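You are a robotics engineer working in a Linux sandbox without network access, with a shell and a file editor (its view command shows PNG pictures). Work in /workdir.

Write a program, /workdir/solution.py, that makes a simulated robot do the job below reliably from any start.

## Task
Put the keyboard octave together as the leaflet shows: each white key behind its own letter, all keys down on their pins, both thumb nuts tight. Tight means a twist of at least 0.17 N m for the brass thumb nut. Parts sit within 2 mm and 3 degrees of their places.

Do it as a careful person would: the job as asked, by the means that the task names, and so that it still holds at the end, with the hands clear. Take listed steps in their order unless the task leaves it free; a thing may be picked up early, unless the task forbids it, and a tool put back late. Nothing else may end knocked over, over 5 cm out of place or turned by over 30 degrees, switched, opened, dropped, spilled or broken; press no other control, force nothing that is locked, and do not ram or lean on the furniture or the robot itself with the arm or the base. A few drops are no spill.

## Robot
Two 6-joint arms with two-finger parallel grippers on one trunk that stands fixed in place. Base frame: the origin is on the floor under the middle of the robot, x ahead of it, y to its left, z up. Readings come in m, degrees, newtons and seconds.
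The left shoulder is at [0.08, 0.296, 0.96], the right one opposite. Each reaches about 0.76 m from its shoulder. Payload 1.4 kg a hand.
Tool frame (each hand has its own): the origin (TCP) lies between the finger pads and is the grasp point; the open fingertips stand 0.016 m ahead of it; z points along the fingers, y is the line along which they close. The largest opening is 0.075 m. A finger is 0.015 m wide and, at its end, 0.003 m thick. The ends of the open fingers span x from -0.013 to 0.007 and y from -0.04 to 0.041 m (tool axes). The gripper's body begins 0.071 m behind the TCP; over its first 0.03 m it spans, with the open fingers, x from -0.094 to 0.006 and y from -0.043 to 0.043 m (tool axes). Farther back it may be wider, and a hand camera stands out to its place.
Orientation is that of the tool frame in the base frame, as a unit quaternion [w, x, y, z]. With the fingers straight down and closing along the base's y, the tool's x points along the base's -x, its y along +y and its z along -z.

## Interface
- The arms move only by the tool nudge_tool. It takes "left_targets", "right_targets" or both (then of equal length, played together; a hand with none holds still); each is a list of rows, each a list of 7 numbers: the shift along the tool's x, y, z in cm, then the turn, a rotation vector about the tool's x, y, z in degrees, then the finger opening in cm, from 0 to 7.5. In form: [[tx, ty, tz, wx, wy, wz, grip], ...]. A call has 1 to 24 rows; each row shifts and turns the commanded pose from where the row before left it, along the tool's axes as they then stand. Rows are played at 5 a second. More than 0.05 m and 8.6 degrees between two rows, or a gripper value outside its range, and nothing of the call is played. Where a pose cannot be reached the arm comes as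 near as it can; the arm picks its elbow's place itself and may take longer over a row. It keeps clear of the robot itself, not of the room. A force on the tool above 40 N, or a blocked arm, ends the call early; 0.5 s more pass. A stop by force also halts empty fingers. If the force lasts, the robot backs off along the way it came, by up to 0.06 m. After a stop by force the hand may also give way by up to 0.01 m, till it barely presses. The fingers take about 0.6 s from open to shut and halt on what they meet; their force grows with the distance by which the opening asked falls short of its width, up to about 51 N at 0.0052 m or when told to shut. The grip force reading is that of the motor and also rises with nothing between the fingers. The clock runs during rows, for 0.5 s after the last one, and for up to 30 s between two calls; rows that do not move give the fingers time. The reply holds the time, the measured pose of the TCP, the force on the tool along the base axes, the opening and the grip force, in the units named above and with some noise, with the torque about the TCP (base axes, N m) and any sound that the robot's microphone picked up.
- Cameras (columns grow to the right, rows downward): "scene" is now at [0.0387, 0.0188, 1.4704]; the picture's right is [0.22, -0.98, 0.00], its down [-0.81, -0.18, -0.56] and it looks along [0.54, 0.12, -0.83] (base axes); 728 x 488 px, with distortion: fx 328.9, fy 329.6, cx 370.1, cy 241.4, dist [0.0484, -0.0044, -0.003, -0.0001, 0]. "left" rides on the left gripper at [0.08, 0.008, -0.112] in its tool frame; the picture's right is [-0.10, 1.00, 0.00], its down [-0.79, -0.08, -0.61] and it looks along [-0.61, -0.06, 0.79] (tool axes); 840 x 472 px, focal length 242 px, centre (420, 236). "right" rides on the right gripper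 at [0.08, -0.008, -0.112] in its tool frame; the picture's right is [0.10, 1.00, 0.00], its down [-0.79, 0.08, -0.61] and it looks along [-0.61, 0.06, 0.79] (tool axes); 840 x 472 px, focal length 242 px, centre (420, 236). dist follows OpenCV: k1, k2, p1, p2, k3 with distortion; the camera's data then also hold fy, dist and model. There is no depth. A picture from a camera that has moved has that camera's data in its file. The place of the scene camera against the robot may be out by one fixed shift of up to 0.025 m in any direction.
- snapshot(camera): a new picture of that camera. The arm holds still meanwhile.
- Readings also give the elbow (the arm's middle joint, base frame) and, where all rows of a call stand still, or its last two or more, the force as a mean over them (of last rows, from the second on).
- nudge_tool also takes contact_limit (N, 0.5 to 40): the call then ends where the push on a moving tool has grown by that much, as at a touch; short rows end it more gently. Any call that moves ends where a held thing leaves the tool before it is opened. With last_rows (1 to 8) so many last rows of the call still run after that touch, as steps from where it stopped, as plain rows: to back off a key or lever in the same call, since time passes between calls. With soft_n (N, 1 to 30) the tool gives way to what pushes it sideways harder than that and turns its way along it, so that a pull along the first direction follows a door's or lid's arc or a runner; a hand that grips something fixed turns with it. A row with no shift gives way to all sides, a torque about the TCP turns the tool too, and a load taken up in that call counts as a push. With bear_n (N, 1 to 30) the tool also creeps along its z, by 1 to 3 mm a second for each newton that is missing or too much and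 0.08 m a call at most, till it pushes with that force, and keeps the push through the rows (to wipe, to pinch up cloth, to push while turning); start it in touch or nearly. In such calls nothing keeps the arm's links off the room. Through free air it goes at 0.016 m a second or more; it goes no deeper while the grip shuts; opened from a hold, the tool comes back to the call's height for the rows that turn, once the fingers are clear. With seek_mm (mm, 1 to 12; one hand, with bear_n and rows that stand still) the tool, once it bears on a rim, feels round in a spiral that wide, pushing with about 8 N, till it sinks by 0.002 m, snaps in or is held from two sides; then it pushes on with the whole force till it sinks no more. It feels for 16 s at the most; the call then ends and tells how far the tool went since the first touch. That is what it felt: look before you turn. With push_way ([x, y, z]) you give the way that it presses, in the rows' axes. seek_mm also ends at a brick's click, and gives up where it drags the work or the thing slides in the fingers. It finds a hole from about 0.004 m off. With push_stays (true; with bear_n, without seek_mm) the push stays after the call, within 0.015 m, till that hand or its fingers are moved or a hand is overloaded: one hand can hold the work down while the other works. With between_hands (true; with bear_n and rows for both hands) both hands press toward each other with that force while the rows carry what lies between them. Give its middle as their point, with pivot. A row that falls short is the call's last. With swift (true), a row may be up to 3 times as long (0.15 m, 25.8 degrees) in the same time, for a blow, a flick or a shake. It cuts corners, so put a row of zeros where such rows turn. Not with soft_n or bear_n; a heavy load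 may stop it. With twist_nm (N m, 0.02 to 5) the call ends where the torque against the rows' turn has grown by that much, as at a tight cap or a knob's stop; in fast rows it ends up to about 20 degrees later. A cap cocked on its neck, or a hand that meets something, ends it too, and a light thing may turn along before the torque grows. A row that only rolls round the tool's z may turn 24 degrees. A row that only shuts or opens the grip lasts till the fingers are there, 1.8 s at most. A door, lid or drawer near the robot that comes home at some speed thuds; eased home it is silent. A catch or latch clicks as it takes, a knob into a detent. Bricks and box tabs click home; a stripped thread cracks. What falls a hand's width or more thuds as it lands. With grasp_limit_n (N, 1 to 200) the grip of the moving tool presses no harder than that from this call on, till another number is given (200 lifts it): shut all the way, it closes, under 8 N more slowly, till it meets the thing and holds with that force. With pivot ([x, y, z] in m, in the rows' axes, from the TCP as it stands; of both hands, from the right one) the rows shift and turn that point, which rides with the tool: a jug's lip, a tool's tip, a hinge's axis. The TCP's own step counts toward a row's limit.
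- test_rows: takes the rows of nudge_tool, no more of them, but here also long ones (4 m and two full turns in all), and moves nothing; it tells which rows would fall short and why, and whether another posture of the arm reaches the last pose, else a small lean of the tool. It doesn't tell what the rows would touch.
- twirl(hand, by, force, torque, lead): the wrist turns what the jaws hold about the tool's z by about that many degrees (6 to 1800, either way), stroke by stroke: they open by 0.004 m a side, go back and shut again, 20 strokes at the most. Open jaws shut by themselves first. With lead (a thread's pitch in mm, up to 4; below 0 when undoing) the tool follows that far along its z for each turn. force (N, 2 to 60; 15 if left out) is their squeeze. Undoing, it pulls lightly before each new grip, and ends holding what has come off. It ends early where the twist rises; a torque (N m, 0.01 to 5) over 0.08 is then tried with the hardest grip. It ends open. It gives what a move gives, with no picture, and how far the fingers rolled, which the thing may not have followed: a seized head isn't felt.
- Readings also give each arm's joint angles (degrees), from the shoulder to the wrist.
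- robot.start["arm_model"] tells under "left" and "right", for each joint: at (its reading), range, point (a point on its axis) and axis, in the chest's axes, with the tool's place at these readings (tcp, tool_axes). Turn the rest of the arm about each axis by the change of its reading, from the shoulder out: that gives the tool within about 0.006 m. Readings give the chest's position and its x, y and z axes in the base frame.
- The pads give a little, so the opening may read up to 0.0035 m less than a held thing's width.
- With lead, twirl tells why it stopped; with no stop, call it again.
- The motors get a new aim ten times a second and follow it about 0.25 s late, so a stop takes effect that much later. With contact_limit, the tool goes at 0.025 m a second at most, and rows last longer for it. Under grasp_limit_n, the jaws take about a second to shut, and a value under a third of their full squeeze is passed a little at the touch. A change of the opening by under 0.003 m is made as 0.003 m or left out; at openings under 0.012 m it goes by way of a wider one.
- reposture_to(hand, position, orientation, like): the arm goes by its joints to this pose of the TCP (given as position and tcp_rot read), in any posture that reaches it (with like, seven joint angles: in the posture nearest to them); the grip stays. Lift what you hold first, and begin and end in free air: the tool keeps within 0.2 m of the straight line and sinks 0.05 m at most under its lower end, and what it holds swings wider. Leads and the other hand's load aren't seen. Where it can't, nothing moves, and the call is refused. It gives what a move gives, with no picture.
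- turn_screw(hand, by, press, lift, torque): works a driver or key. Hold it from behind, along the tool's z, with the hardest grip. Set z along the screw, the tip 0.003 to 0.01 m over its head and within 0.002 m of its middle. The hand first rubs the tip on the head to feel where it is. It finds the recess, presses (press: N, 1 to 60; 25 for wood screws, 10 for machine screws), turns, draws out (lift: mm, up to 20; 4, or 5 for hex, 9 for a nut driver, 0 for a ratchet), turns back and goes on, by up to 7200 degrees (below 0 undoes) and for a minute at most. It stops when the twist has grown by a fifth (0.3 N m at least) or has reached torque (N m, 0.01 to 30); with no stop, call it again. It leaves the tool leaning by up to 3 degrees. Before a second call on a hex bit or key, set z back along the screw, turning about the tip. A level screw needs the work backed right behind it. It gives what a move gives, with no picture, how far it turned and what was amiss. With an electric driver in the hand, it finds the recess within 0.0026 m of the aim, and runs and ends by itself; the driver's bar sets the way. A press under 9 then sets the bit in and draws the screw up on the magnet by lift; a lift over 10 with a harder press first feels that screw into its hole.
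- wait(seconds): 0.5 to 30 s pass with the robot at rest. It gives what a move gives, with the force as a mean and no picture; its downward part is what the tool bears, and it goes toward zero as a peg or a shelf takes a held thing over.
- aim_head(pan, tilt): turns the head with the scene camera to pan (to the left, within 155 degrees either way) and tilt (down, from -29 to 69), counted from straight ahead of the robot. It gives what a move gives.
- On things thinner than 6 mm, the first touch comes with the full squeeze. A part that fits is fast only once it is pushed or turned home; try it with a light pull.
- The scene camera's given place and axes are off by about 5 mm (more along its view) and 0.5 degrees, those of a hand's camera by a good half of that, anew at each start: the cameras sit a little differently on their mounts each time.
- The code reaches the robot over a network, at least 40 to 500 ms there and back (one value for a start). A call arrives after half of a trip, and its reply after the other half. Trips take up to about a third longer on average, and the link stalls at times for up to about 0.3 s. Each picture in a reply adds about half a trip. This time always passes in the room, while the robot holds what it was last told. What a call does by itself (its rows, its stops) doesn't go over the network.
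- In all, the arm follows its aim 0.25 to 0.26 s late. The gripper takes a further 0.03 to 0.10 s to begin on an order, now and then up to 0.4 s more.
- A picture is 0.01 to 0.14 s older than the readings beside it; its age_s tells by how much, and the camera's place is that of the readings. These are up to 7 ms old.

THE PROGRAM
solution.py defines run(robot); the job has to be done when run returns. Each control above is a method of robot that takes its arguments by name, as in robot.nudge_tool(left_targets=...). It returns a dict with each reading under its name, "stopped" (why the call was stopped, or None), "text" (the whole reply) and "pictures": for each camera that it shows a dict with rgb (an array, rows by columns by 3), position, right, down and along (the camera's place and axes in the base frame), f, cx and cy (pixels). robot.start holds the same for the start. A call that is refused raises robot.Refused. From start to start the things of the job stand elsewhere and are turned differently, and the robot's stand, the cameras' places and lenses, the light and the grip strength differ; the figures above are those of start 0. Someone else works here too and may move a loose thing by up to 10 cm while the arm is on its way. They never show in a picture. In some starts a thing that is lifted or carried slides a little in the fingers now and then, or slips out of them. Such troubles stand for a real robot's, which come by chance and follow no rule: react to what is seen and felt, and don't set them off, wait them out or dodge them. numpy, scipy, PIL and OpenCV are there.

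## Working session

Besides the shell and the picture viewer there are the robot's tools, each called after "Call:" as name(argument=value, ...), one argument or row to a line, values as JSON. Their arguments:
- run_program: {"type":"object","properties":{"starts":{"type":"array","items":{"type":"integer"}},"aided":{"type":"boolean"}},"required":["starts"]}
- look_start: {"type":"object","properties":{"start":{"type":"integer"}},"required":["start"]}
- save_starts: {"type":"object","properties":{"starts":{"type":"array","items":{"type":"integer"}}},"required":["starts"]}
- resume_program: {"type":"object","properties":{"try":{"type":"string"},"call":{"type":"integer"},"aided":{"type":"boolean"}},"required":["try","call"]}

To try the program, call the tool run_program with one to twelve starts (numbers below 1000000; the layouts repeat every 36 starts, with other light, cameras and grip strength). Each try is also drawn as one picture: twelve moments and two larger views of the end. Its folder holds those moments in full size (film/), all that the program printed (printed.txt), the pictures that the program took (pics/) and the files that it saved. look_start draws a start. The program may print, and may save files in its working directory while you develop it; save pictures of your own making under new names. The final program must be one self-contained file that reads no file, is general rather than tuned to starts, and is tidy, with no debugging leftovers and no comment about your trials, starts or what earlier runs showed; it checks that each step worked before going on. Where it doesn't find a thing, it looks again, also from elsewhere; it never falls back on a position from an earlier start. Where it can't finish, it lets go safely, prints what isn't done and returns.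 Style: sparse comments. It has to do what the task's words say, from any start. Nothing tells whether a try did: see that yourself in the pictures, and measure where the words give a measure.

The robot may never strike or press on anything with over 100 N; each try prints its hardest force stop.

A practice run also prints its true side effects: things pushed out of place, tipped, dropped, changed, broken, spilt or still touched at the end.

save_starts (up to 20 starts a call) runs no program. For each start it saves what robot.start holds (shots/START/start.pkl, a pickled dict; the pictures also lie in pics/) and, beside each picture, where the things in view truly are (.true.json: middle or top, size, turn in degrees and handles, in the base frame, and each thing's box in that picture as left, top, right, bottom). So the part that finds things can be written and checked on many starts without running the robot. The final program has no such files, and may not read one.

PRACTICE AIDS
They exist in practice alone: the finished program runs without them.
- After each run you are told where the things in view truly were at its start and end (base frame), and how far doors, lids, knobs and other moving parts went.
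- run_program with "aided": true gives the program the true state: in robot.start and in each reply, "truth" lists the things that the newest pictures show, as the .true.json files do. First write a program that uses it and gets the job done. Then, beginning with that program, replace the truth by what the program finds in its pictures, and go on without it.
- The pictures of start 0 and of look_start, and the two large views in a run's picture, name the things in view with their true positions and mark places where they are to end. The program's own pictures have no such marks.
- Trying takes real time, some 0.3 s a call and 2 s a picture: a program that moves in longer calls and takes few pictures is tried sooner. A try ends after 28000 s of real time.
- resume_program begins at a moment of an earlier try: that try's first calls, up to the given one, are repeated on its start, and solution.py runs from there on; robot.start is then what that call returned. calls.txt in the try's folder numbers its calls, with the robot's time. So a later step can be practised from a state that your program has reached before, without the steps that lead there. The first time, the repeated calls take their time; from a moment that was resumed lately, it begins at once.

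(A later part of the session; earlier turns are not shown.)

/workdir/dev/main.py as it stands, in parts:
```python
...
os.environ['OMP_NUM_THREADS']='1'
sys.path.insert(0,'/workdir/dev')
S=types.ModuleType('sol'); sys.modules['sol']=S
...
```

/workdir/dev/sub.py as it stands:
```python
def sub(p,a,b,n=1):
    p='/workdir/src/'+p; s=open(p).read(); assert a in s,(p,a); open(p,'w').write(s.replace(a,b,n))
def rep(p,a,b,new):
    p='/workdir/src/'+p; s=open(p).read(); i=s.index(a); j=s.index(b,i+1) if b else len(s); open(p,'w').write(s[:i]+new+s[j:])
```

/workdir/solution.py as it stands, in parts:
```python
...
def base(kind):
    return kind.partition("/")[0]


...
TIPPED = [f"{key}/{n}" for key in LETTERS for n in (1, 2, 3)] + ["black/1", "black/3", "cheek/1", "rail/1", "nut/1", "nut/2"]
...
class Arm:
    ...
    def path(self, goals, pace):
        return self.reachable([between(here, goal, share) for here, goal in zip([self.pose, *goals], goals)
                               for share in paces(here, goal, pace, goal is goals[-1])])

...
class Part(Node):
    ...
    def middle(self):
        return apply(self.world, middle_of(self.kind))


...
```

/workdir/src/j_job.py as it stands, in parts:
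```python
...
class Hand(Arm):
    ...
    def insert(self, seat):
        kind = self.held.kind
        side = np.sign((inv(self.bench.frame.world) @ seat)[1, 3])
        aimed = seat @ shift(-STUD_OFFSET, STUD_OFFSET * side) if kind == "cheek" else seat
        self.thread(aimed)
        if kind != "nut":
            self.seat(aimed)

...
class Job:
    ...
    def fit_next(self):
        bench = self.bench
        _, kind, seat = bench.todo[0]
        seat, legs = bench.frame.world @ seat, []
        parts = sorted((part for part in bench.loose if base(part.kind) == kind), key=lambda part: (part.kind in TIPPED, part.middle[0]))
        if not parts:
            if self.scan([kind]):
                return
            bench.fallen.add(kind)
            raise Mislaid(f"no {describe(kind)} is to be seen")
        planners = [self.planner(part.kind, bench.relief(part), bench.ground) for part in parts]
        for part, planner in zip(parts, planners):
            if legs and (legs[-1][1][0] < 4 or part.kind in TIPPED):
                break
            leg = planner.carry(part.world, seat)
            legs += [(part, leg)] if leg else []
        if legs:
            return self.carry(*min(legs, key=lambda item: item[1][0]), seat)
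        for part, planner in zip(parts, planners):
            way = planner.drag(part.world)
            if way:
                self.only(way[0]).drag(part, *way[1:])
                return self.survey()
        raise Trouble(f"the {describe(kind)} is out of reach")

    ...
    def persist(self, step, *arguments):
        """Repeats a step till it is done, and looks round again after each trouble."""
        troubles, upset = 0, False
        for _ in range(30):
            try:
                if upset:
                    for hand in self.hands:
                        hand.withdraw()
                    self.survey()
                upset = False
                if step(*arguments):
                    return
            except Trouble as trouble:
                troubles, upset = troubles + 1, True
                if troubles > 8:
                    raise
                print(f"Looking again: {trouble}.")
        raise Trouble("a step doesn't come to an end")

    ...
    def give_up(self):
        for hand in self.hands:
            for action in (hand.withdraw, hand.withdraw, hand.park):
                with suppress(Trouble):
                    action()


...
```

```bash
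cd /workdir && cat src/h_map.py; cat src/d_kin.py; sed -n 1,0p /dev/null
```

```text
# ---------------------------------------------------------------- searching the whole table

WHITE = (0.92, -0.35, -0.23)
TINTS = {"black": (-0.29, -0.28, -0.26), "cheek": (0.01, 0.10, 0.03), "rail": (0.32, -0.08, 0.09),
         "nut": (0.05, -0.09, 0.47), "frame": (-0.18, 0.42, -0.34)}
TINT_NOISE = np.array([0.16, 0.04, 0.05])
HUES = dict(zip(LETTERS, (-7, 25, 72, 150, 204, 254, 286)))
PLAY = np.r_[0.3, 0.25, 0.15, np.radians([0.3, 0.1, 0.2])]
ON_TABLE = np.r_[6, 6, 0.01, 1e-4, 1e-4, np.radians(6)]


def stencil(kind):
    """A filter that adds up a thing's own colour and takes off the same colour round it, with its height."""
    solids, height = SHAPES[kind].corners, np.vstack(SHAPES[kind].corners)[:, 2].max() * 0.7
    if kind == "frame":
        solids, height = solids[1:4], FELT
    elif kind == "leaflet":
        solids, height = [plane(0, 24, -212, 212, 0, 4)], 0
    elif kind in LETTERS:
        solids = [np.minimum(corners, (-8, 99, 99)) for corners in solids]
    middle = middle_of(kind) * (kind != "leaflet")
    half = int(np.linalg.norm((np.vstack(solids) - middle)[:, :2], axis=1).max() / Relief.CELL) + 8
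    inside = np.zeros((2 * half + 1,) * 2, np.uint8)
    for corners in solids:
        cells = (corners - middle)[:, 1::-1] / Relief.CELL + half
        cv2.fillConvexPoly(inside, cv2.convexHull(np.round(cells * 16).astype(np.int32)), 1, shift=4)
    gap = cv2.distanceTransform(1 - inside, cv2.DIST_L2, 3)
    outside = (gap > 1.5) & (gap < 5.5)
    if kind == "leaflet":
        outside[half + 12:] = False
    return (inside / inside.sum() - outside / outside.sum()).astype(np.float32), middle, height


class Chart:
    """A picture laid flat on the table."""
    GRID = np.dstack([np.moveaxis(np.indices(Relief.SIZE), 0, -1) * Relief.CELL + Relief.CORNER, np.full(Relief.SIZE, TABLE)])

    def __init__(self, view, screens=()):
        self.view, self.screens = view, list(screens)
        self.tints = view.tints(plane(300, 700, -400, 400, TABLE, 10), screens).astype(np.float32)
        coarse = self.GRID[::3, ::3]
        shown = view.shows(coarse.reshape(-1, 3), screens).reshape(coarse.shape[:2])
        self.shown = np.repeat(np.repeat(shown, 3, 0), 3, 1)

    def flat(self, height=0.0):
        uv = self.view.pixels(self.GRID + height * UP).astype(np.float32)
        return cv2.remap(self.tints, uv, None, cv2.INTER_LINEAR) * self.shown[..., None]

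    def outlines(self, kind, yaws):
        """For each turn, how well the four edges of a bar's top show round each cell."""
        corners = np.vstack(SHAPES[kind].corners)
        half = np.ptp(corners, axis=0)[:2] / 2 / Relief.CELL
        tints = cv2.GaussianBlur(self.flat(corners[:, 2].max()) / np.float32([0.06, 0.03, 0.04]), (0, 0), 0.8)
        gx, gy = cv2.Sobel(tints, -1, 0, 1) / 8, cv2.Sobel(tints, -1, 1, 0) / 8
        xx, xy, yy, size = (gx * gx).sum(2), (gx * gy).sum(2), (gy * gy).sum(2), int(np.linalg.norm(half)) + 3
        for yaw in yaws:
            sides = []
            for k in (0, 1):
                c, s = turn(z=yaw + 90 * k)[:2, 0].tolist()
                power = c * c * xx + 2 * c * s * xy + s * s * yy
                edge = power / (power + 0.25) * (power / (xx + yy + 1e-6)) ** 2
                for sign in (1, -1):
                    ends = size + sign * half[k] * np.array([s, c]) + np.outer([-0.9, 0.9], [c, -s]) * half[1 - k]
                    line = cv2.polylines(np.zeros((2 * size + 1,) * 2, np.uint8), [np.int32(ends * 16)], False, 255, 1, cv2.LINE_AA, 4)
                    sides.append(cv2.filter2D(edge, -1, line / np.float32(line.sum())))
            yield np.sqrt(np.maximum(np.minimum(*sides[2:]) * (sides[0] + sides[1]) / 2, 0))

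    def hidden(self, thing, height):
        """The cells at which a thing hides what lies at this height."""
        eye = self.view.camera.world[:3, 3]
        rays = [apply(thing.world, corners) - eye for corners in thing.shape.corners]
        return np.any([Relief.patch(eye + ray * (TABLE + height - eye[2]) / ray[:, 2:]) for ray in rays], axis=0)

    def candidates(self, kind, count, odds):
        """The places that suit a thing of this kind best, as (value, pose). Bare wood needs its outline too."""
        kernel, middle, height = stencil(kind)
        tints, own = self.flat(height) / TINT_NOISE, TINTS.get(base(kind), WHITE) / TINT_NOISE
        share = tints @ own / (own @ own)
        aside = np.linalg.norm(tints - share[..., None] * own, axis=2) / (2 + 0.3 * np.linalg.norm(own))
        likeness = (np.clip(share, 0, 1) * np.exp(-0.5 * aside ** 2)).astype(np.float32)
        yaws = {"nut": [0], "nut/2": [0], "nut/1": range(0, 360, 45), "frame": range(-48, 49, 3), "leaflet": range(-24, 25, 2)}.get(
            kind, range(0, 360 // len(alike(kind)), 5))
        best, turns, half = np.zeros(Relief.SIZE, np.float32), np.zeros(Relief.SIZE), len(kernel) // 2
        outlines = self.outlines(kind, yaws) if base(kind) in ("cheek", "rail") else None
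        for yaw in yaws:
            value = cv2.filter2D(likeness, -1, cv2.warpAffine(kernel, cv2.getRotationMatrix2D((half, half), yaw, 1), kernel.shape))
            value = (value if outlines is None else 0.5 * value + 0.8 * next(outlines) ** 2) * odds
            turns[value > best], best = yaw, np.maximum(best, value)
        out = []
        while len(out) < count and best.max() > 0.12:
            cell = np.unravel_index(best.argmax(), best.shape)
            out.append((best[cell], pose(self.GRID[cell]) @ turn(z=turns[cell]) @ shift(*-middle)))
            near = np.vstack(SHAPES[kind].corners) * [1, 0.3, 1]
            best[widen(Relief.patch(apply(out[-1][1], near)), 12)] = 0
        return out

    def detect(self, kinds, count, odds, known, memory=()):
        """Up to count things that have one of these shapes and stand clear of the known ones, the surest first."""
        found, out = [], []
        for thing in known:
            odds = odds * ~footprint(thing, 4)
        options = [(value, kind, place) for kind in kinds for value, place in self.candidates(kind, count + 3, odds)]
        options += [(0.36, part.kind, part.world) for part in memory]
        for value, kind, place in sorted(options, key=lambda option: -option[0]):
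            if base(kinds[0]) == base(kinds[-1]) or not any(overlap(Part(kind, place), other) for other in found):
                for part in [Part(kind, place)] + [Part(kind, place @ reversal(kind))] * (base(kind) == "black"):
                    part.sigma = ON_TABLE
                    find(self.view, part, known, self.screens, [(6, 1), (3, 1), (0, 0), (0, 0), (0, 0), (3, 1.5)], 1)
                    shown = min(1.0, part.seen / (2 if base(kind) == "nut" else 8))
                    part.merit, part.sigma = value * part.score ** 2 * shown * (0.85 if kind in TIPPED else 1.0), None
                    found.append(part)
        for part in sorted(found, key=lambda item: -item.merit):
            if len(out) < count and part.merit > 0.08 and not any(overlap(part, other) for other in out + known):
                out.append(part)
        return out

    def front_edge(self, frame):
        """Where the table ends before the frame, along the frame's x."""
        xs = np.arange(-110.0, -420.0, -1.0)
        points = apply(frame.world, [[(x, y, 0) for y in range(-330, 331, 6)] for x in xs])
        colours = np.log(np.maximum(self.view.colours(self.view.pixels(points)), 0) + 6)
        steps = np.percentile(np.linalg.norm(colours[6:] - colours[:-6], axis=2), 35, axis=1)
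        first = np.argmax(steps > 0.16)
        return xs[3 + first + steps[first:first + 5].argmax()]

    def clutter(self, explained):
        """Where something else than the bare table shows."""
        tints = cv2.GaussianBlur(self.flat(), (0, 0), 1.5)
        odd = (np.linalg.norm(tints[..., 1:], axis=2) > 0.25) | (tints[..., 0] > 0.45)
        return widen(cv2.morphologyEx((odd & ~explained).astype(np.uint8), cv2.MORPH_OPEN, np.ones((4, 4))), 12)


def footprint(thing, margin=0):
    return widen(Relief.patch(apply(thing.world, np.vstack(thing.shape.corners))), margin)


def overlap(a, b):
    """Whether much of a lies on b's ground."""
    if b.kind == "leaflet" or np.linalg.norm(a.middle - b.middle) > 260:
        return False
    return Relief.sample(footprint(b), a.world[None], body_points(a.kind) * [1, 0.5, 1])[0].mean() > 0.4


def hue_misses(view, key, letters):
    """By how many degrees the hue of a white key's dot differs from the hue of each letter."""
    y = head_y(LETTERS.index(key.kind))
    spots = (plane(-4.5, 4.5, -4.5, 4.5, 16, 1.5) + (DOT_X, y, 0), plane(-92, -84, -5, 5, 16, 2) + (0, y, 0))
    dot, white = (view.colours(view.pixels(apply(key.world, s))).mean(0) + 1 for s in spots)
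    red, green, blue = dot / white
    return np.abs(wrap(np.degrees(np.arctan2(green - blue, red - green)) - np.array([HUES[k] for k in letters])))


def veneer(view, key):
    """How much whiter a key that lies on its side is along the edge where its top should be."""
    i, side = LETTERS.index(base(key.kind)), 2 - quarters(key.kind)
    line = [(x, head_y(i) + side * 11.27 if x < -78 else side * TAILS[i] / 2, 0) for x in range(-120, -12, 4)]
    top, bottom = (view.pixels(apply(key.world @ RESTS[key.kind] @ shift(z=z), line)) for z in (15.4, 0.6))
    colours = np.log(np.maximum(view.colours(top), 1) / np.maximum(view.colours(bottom), 1))
    return np.sum((colours[:, 2] - colours[:, 0])[view.inside(top)]) / len(line)


def other_ways(part):
    """The other ways in which a part may lie, where it was taken for this one."""
    centre = shift(*part.middle) @ turn(z=heading(part.world))
    return [Part(kind, centre @ turn(z=yaw) @ shift(*-middle_of(kind))) for kind in faces(base(part.kind))
            for yaw in range(0, 360 // len(alike(kind)) - 19, 45 if kind == "nut/1" else 180) if yaw or kind != part.kind]


def recognise(view, part, reach, screens):
    """The part as a near view shows it, and whether it lies on the face and the way round that was thought."""
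    found = []
    for size in (reach, 1.9 * reach):
        guesses = [Part(part.kind, part.local)]
        for seen in guesses:
            turning = (0.6 * size + 12 * (seen.kind == "nut/1")) * (len(alike(seen.kind)) < 3)
            seen.sigma = np.r_[8, 8, 0.3 * reach + 1, np.radians([0.4, 0.4, 8])]
            find(view, seen, [], screens, [(size, 1.25 * size / reach)] * 2 + [(0, 0)] * 3 + [(turning, max(turning / 7.5, 1.2))])
            first, value = seen is guesses[0], seen.score - 0.05 * (size > reach)
            if seen.kind in TIPPED:
                value += 0.05 * first - 0.12 - 0.01 * abs(seen.local[2, 3] - TABLE)
                if base(seen.kind) in LETTERS and quarters(seen.kind) != 2:
                    value += 0.5 * min(veneer(view, seen), 0)
            found.append((value, first, seen))
            if first and reach > 5 and (seen.score < 0.85 or seen.kind in TIPPED or seen.kind == "black"):
                guesses += other_ways(part)
        _, first, seen = max(found, key=lambda item: item[0])
        if seen.score > 0.8:
            break
    return seen, first and abs(wrap(heading(inv(part.local) @ seen.local))) < 30 + 180 * (len(alike(seen.kind)) > 2)


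def name_keys(view, keys, letters):
    """Gives the white keys those of these letters that suit their dots best."""
    misses = np.array([hue_misses(view, key, letters) for key in keys]).reshape(-1, len(letters))
    gains = (70 ** 2 - np.minimum(misses, 70) ** 2).T * [key.merit for key in keys]
    pairs = zip(*linear_sum_assignment(gains.T, maximize=True))
    return [Part(letters[j], keys[i].local) for i, j in pairs if misses[i, j] < 60]


class Bench:
    """What is known of the things on the table."""

    def __init__(self):
        self.frame = self.leaflet = self.table = self.ground = self.clutter = None
        self.todo, self.loose, self.doubts, self.head_fix = seats(), [], [], EYE
        self.fitted, self.memory, self.fallen = [], [], set()

    def things(self, without=None):
        return [thing for thing in self.loose + [self.frame, self.leaflet] if thing not in (without, None)]

    def relief(self, without=None, extra=()):
        return Relief(self.things(without) + list(extra), self.clutter)

    def missing(self):
        kinds = [kind for _, kind, _ in self.todo]
        for part in self.loose:
            kinds.remove(base(part.kind))
        return kinds

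    def count(self, number):
        """Counts so many parts of the leaflet as fitted."""
        self.todo, self.fitted = seats()[number:], [(kind, seat) for _, kind, seat in seats()[:number]]
        self.frame.shape = frame_shape()
        for kind, seat in self.fitted:
            self.frame.shape.join(SHAPES[kind], seat)

    def bodies(self):
        """The bare frame and the fitted parts, each free within its play."""
        return [Node(self.frame.world, SHAPES["frame"])] + [
            Node(self.frame.world @ seat, SHAPES[kind], sigma=PLAY) for kind, seat in self.fitted]

    def find_frame(self, chart):
        if not self.fitted:
            found = chart.detect(["frame"], 1, 1.0, [])
            if found:
                self.frame, self.frame.shape = found[0], frame_shape()
            return bool(found)
        last, self.frame.sigma = self.frame.local, ON_TABLE
        for reach, step, angle in ((4, 2, 0), (108, 4, 30)):
            self.frame.local = last
            find(chart.view, self.frame, [], chart.screens, [(reach, step)] * 2 + [(0, 0)] * 3 + [(angle, 3)])
            if self.frame.score > 0.6:
                break
        else:
            self.frame.local = last
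        self.frame.sigma = None
        return self.frame.score > 0.6

    def level(self, view, things):
        """Finds the height and the lean of the scene camera from things of known size."""
        given = inv(self.head_fix) @ view.camera.world
        head = Node(pose(given[:3, 3]), sigma=np.r_[0.01, 0.01, 20, np.radians([0.5, 0.5, 0.001])])
        head.local = self.head_fix @ head.prior
        view.camera = Node(inv(head.prior) @ given, parent=head)
        for thing in things:
            thing.prior, thing.sigma = thing.local, ON_TABLE * [5, 5, 1, 1, 1, 1]
        fit([(view, things, [])], (3, 2, 2, 1.5))
        for thing in things:
            thing.sigma = None
        self.head_fix, view.camera = head.local @ inv(head.prior), Node(view.camera.world)

    def find_table(self, chart):
        """The table as far as its front edge and the leaflet show it."""
        local = apply(inv(self.frame.world), Chart.GRID)
        self.table = local[..., 0] > chart.front_edge(self.frame)
        for value, place in chart.candidates("leaflet", 1, (local[..., 0] > 90) & (np.abs(local[..., 1]) < 400)):
            if value > 0.3:
                self.leaflet = Part("leaflet", place)
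                self.table &= chart.view.clear(Chart.GRID.reshape(-1, 3), [self.leaflet]).reshape(Relief.SIZE)

    def find_parts(self, chart):
        """Adds what the chart shows of the missing parts."""
        away = np.linalg.norm(Chart.GRID - self.frame.world[:3, 3], axis=2)
        odds = np.exp(-(away / 700) ** 4) * self.table * ~footprint(self.frame) * ~widen(chart.hidden(self.frame, 10), 4)
        for place in self.doubts:
            odds *= np.where(np.linalg.norm(Chart.GRID - place, axis=2) < 20, 0.5, 1)
        if self.clutter is not None:
            odds *= np.where(self.clutter > 0, 0.6, 1)
        missing = self.missing()
        memory = [part for part in self.memory if all(np.linalg.norm(part.middle - place) > 20 for place in self.doubts)]
        letters = [kind for kind in missing if kind in LETTERS]
        if letters:
            keys = chart.detect("CDE", len(letters), odds, self.things(), [part for part in memory if part.kind in letters])
            self.loose += [key for key in name_keys(chart.view, keys, letters) if key.kind not in self.fallen]
        for name in ("black", "rail", "cheek", "nut", *sorted(self.fallen.intersection(LETTERS))):
            kinds, count = faces(name) if name in self.fallen else [name], self.missing().count(name)
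            if count:
                self.loose += chart.detect(kinds, count, odds, self.things(), [part for part in memory if part.kind in kinds])

    def find_ground(self, chart):
        """Where other things stand, and where a part may be set down."""
        corners = np.vstack([apply(t.world, np.vstack(t.shape.corners)) for t in self.things(self.leaflet)])
        explained = widen(Relief.patch(corners), 24)
        ground = Relief.patch(np.vstack([corners, corners - 150 * self.frame.world[:3, 0]]))
        self.ground = ground & ~widen(~self.table, 4)
        self.clutter = (chart.clutter(explained | widen(~self.table, 10)) & ~self.ground) * 60.0


# ---------------------------------------------------------------- arms

JOINTS = [0, 1, 3, 4, 5, 6]
STRETCHED = 18.0


def grip_axes(yaw=0.0, tilt=0.0):
    """Fingers down, leaning forward by tilt, with the camera behind them."""
    return turn(z=yaw) @ turn(y=180.0 - tilt)


def read_pose(position, quaternion):
    return pose(np.array(position) * 1000, Rotation.from_quat(np.roll(quaternion, -1)).as_matrix())


def camera_pose(picture):
    axes = Rotation.from_matrix(np.array([picture["right"], picture["down"], picture["along"]]).T)
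    return pose(np.array(picture["position"]) * 1000, axes.as_matrix())


class Chain:
    """The kinematics of one arm. Joint angles are in degrees."""

    def __init__(self, model, chest):
        self.at, self.range = np.array(model["at"])[JOINTS], np.array(model["range"])[JOINTS]
        self.points = apply(chest, np.array(model["point"])[JOINTS] * 1000)
        self.axes = unit(np.array(model["axis"], float)[JOINTS]) @ chest[:3, :3].T
        self.tool = chest @ pose(np.array(model["tcp"]) * 1000,
                                 Rotation.from_matrix(np.array(model["tool_axes"]).T).as_matrix())
        self.points[4] += self.axes[4] * ((self.points[5] - self.points[4]) @ self.axes[4])

    def links(self, q):
        """The tool's pose, with the point and the axis of each joint."""
        t, points, axes = np.eye(4), np.empty((6, 3)), np.empty((6, 3))
        for i, angle in enumerate(np.radians(q - self.at)):
            points[i], axes[i] = t[:3, :3] @ self.points[i] + t[:3, 3], t[:3, :3] @ self.axes[i]
            r = rot(self.axes[i] * angle)
            t = t @ pose(self.points[i] - r @ self.points[i], r)
        return t @ self.tool, points, axes

    def forward(self, q):
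        return self.links(q)[0]

    def rates(self, q, point=None):
        """Shift of a point on the tool and turn of the tool, both per degree of each joint."""
        t, points, axes = self.links(q)
        arms = (t[:3, 3] if point is None else point) - points
        return np.vstack([np.cross(axes, arms).T, axes.T]) * np.pi / 180

    def guess(self, goals):
        """Joint angles for many poses in closed form, with the elbow up. They are nan out of reach."""
        home, base = self.points, self.points[0]
        way = (goals @ np.r_[apply(inv(self.tool), home[4]), 1])[:, :3] - base
        radial, home_radial = unit(way * [1, 1, 0]), unit((home[4] - base) * [1, 1, 0])
        flat = lambda v, r: (v * r).sum(-1) + 1j * v[..., 2]
        about = lambda i, angles: Rotation.from_rotvec(np.outer(np.nan_to_num(angles), self.axes[i])).as_matrix()
        upper, fore = flat(home[2] - home[1], home_radial), flat(home[3] - home[2], home_radial)
        pitch = np.exp(1j * np.angle(flat(goals[:, :3, 2], radial) / flat(self.tool[:3, 2], home_radial)))
        span = flat(way, radial) - flat(home[1] - base, home_radial) - flat(home[4] - home[3], home_radial) * pitch
        cosine = (abs(span) ** 2 + abs(upper) ** 2 - abs(fore) ** 2) / (2 * abs(span) * abs(upper))
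        lifted = span / abs(span) * abs(upper) * np.exp(1j * np.arccos(np.clip(cosine, -1, 1)))
        q = np.zeros((len(goals), 6))
        q[:, 0] = np.arctan2(np.cross(home_radial, radial) @ self.axes[0], radial @ home_radial)
        q[:, 1:4] = -np.diff(np.angle([1 + 0 * span, lifted / upper, (span - lifted) / fore, pitch]), axis=0).T
        left = (about(0, q[:, 0]) @ about(1, q[:, 1:4].sum(1))).transpose(0, 2, 1) @ goals[:, :3, :3]
        for i, column in ((4, 2), (5, 0)):
            have, want = np.cross(self.axes[i], self.tool[:3, column]), np.cross(self.axes[i], left[:, :, column])
            q[:, i] = np.arctan2(np.cross(have, want) @ self.axes[i], want @ have)
            left = about(i, -q[:, i]) @ left
        q = np.degrees(q) + self.at
        q[:, 3::2] = wrap(q[:, 3::2])
        return np.where(np.abs(cosine[:, None]) < 1, q, np.nan)

    def solve(self, goal, start=None):
        """Joint angles for a pose, or None."""
        q = self.guess(goal[None])[0] if start is None else np.array(start, float)
        for _ in range(0 if np.isnan(q[0]) else 25):
            t = self.forward(q)
            miss = np.r_[goal[:3, 3] - t[:3, 3], cv2.Rodrigues(goal[:3, :3] @ t[:3, :3].T)[0][:, 0] * 200]
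            if np.abs(miss).max() < 0.005:
                return q
            jac = self.rates(q) * np.array([1, 1, 1, 200, 200, 200])[:, None]
            step = np.linalg.solve(jac.T @ jac + 1e-3 * np.eye(6), jac.T @ miss)
            q = q + step * min(1.0, 20 / np.abs(step).max())
        return None

    def slack(self, q):
        """Degrees that are left to the nearest end of a joint's range, or to the stretched elbow."""
        return np.nan_to_num(np.minimum(np.minimum(q - self.range[:, 0], self.range[:, 1] - q).min(-1),
                                        (q[..., 2] - STRETCHED) / 1.5), nan=-1.0)
```

```bash
cd /workdir && cat > /tmp/p.py <<'EOF'
import sys; sys.path.insert(0,'/workdir/dev')
from sub import sub
sub('j_job.py','''            except Trouble as trouble:
                troubles, upset''','''            except (Trouble, ValueError) as trouble:
                troubles, upset''')
sub('j_job.py','''                with suppress(Trouble):
                    action()''','''                with suppress(Exception):
                    action()''')
sub('j_job.py','''    except Trouble as trouble:
        job.give_up()''','''    except Exception as trouble:
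        job.give_up()''')
sub('j_job.py','''        parts = sorted((part for part in bench.loose if base(part.kind) == kind), key=lambda part: (part.kind in TIPPED, part.middle[0]))
''','''        parts = [part for part in bench.loose if base(part.kind) == kind]
        parts.sort(key=lambda part: (part.kind in TIPPED, part.middle[0]))
''')
EOF
python /tmp/p.py && diff -r bak/c036 src; cp src/*.py bak/c036/; cat src/*.py > solution.py && python -c "
import importlib.util
sp=importlib.util.spec_from_file_location('s','solution.py'); m=importlib.util.module_from_spec(sp); sp.loader.exec_module(m); print('imports ok')"; md5sum solution.py
```

```text
diff -r bak/c036/j_job.py src/j_job.py
664c664,665
<         parts = sorted((part for part in bench.loose if base(part.kind) == kind), key=lambda part: (part.kind in TIPPED, part.middle[0]))
---
>         parts = [part for part in bench.loose if base(part.kind) == kind]
>         parts.sort(key=lambda part: (part.kind in TIPPED, part.middle[0]))
750c751
<             except Trouble as trouble:
---
>             except (Trouble, ValueError) as trouble:
773c774
<                 with suppress(Trouble):
---
>                 with suppress(Exception):
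783c784
<     except Trouble as trouble:
---
>     except Exception as trouble:
imports ok
a0e498f7dfebc938d4ed53fcc787d5e9  solution.py
```

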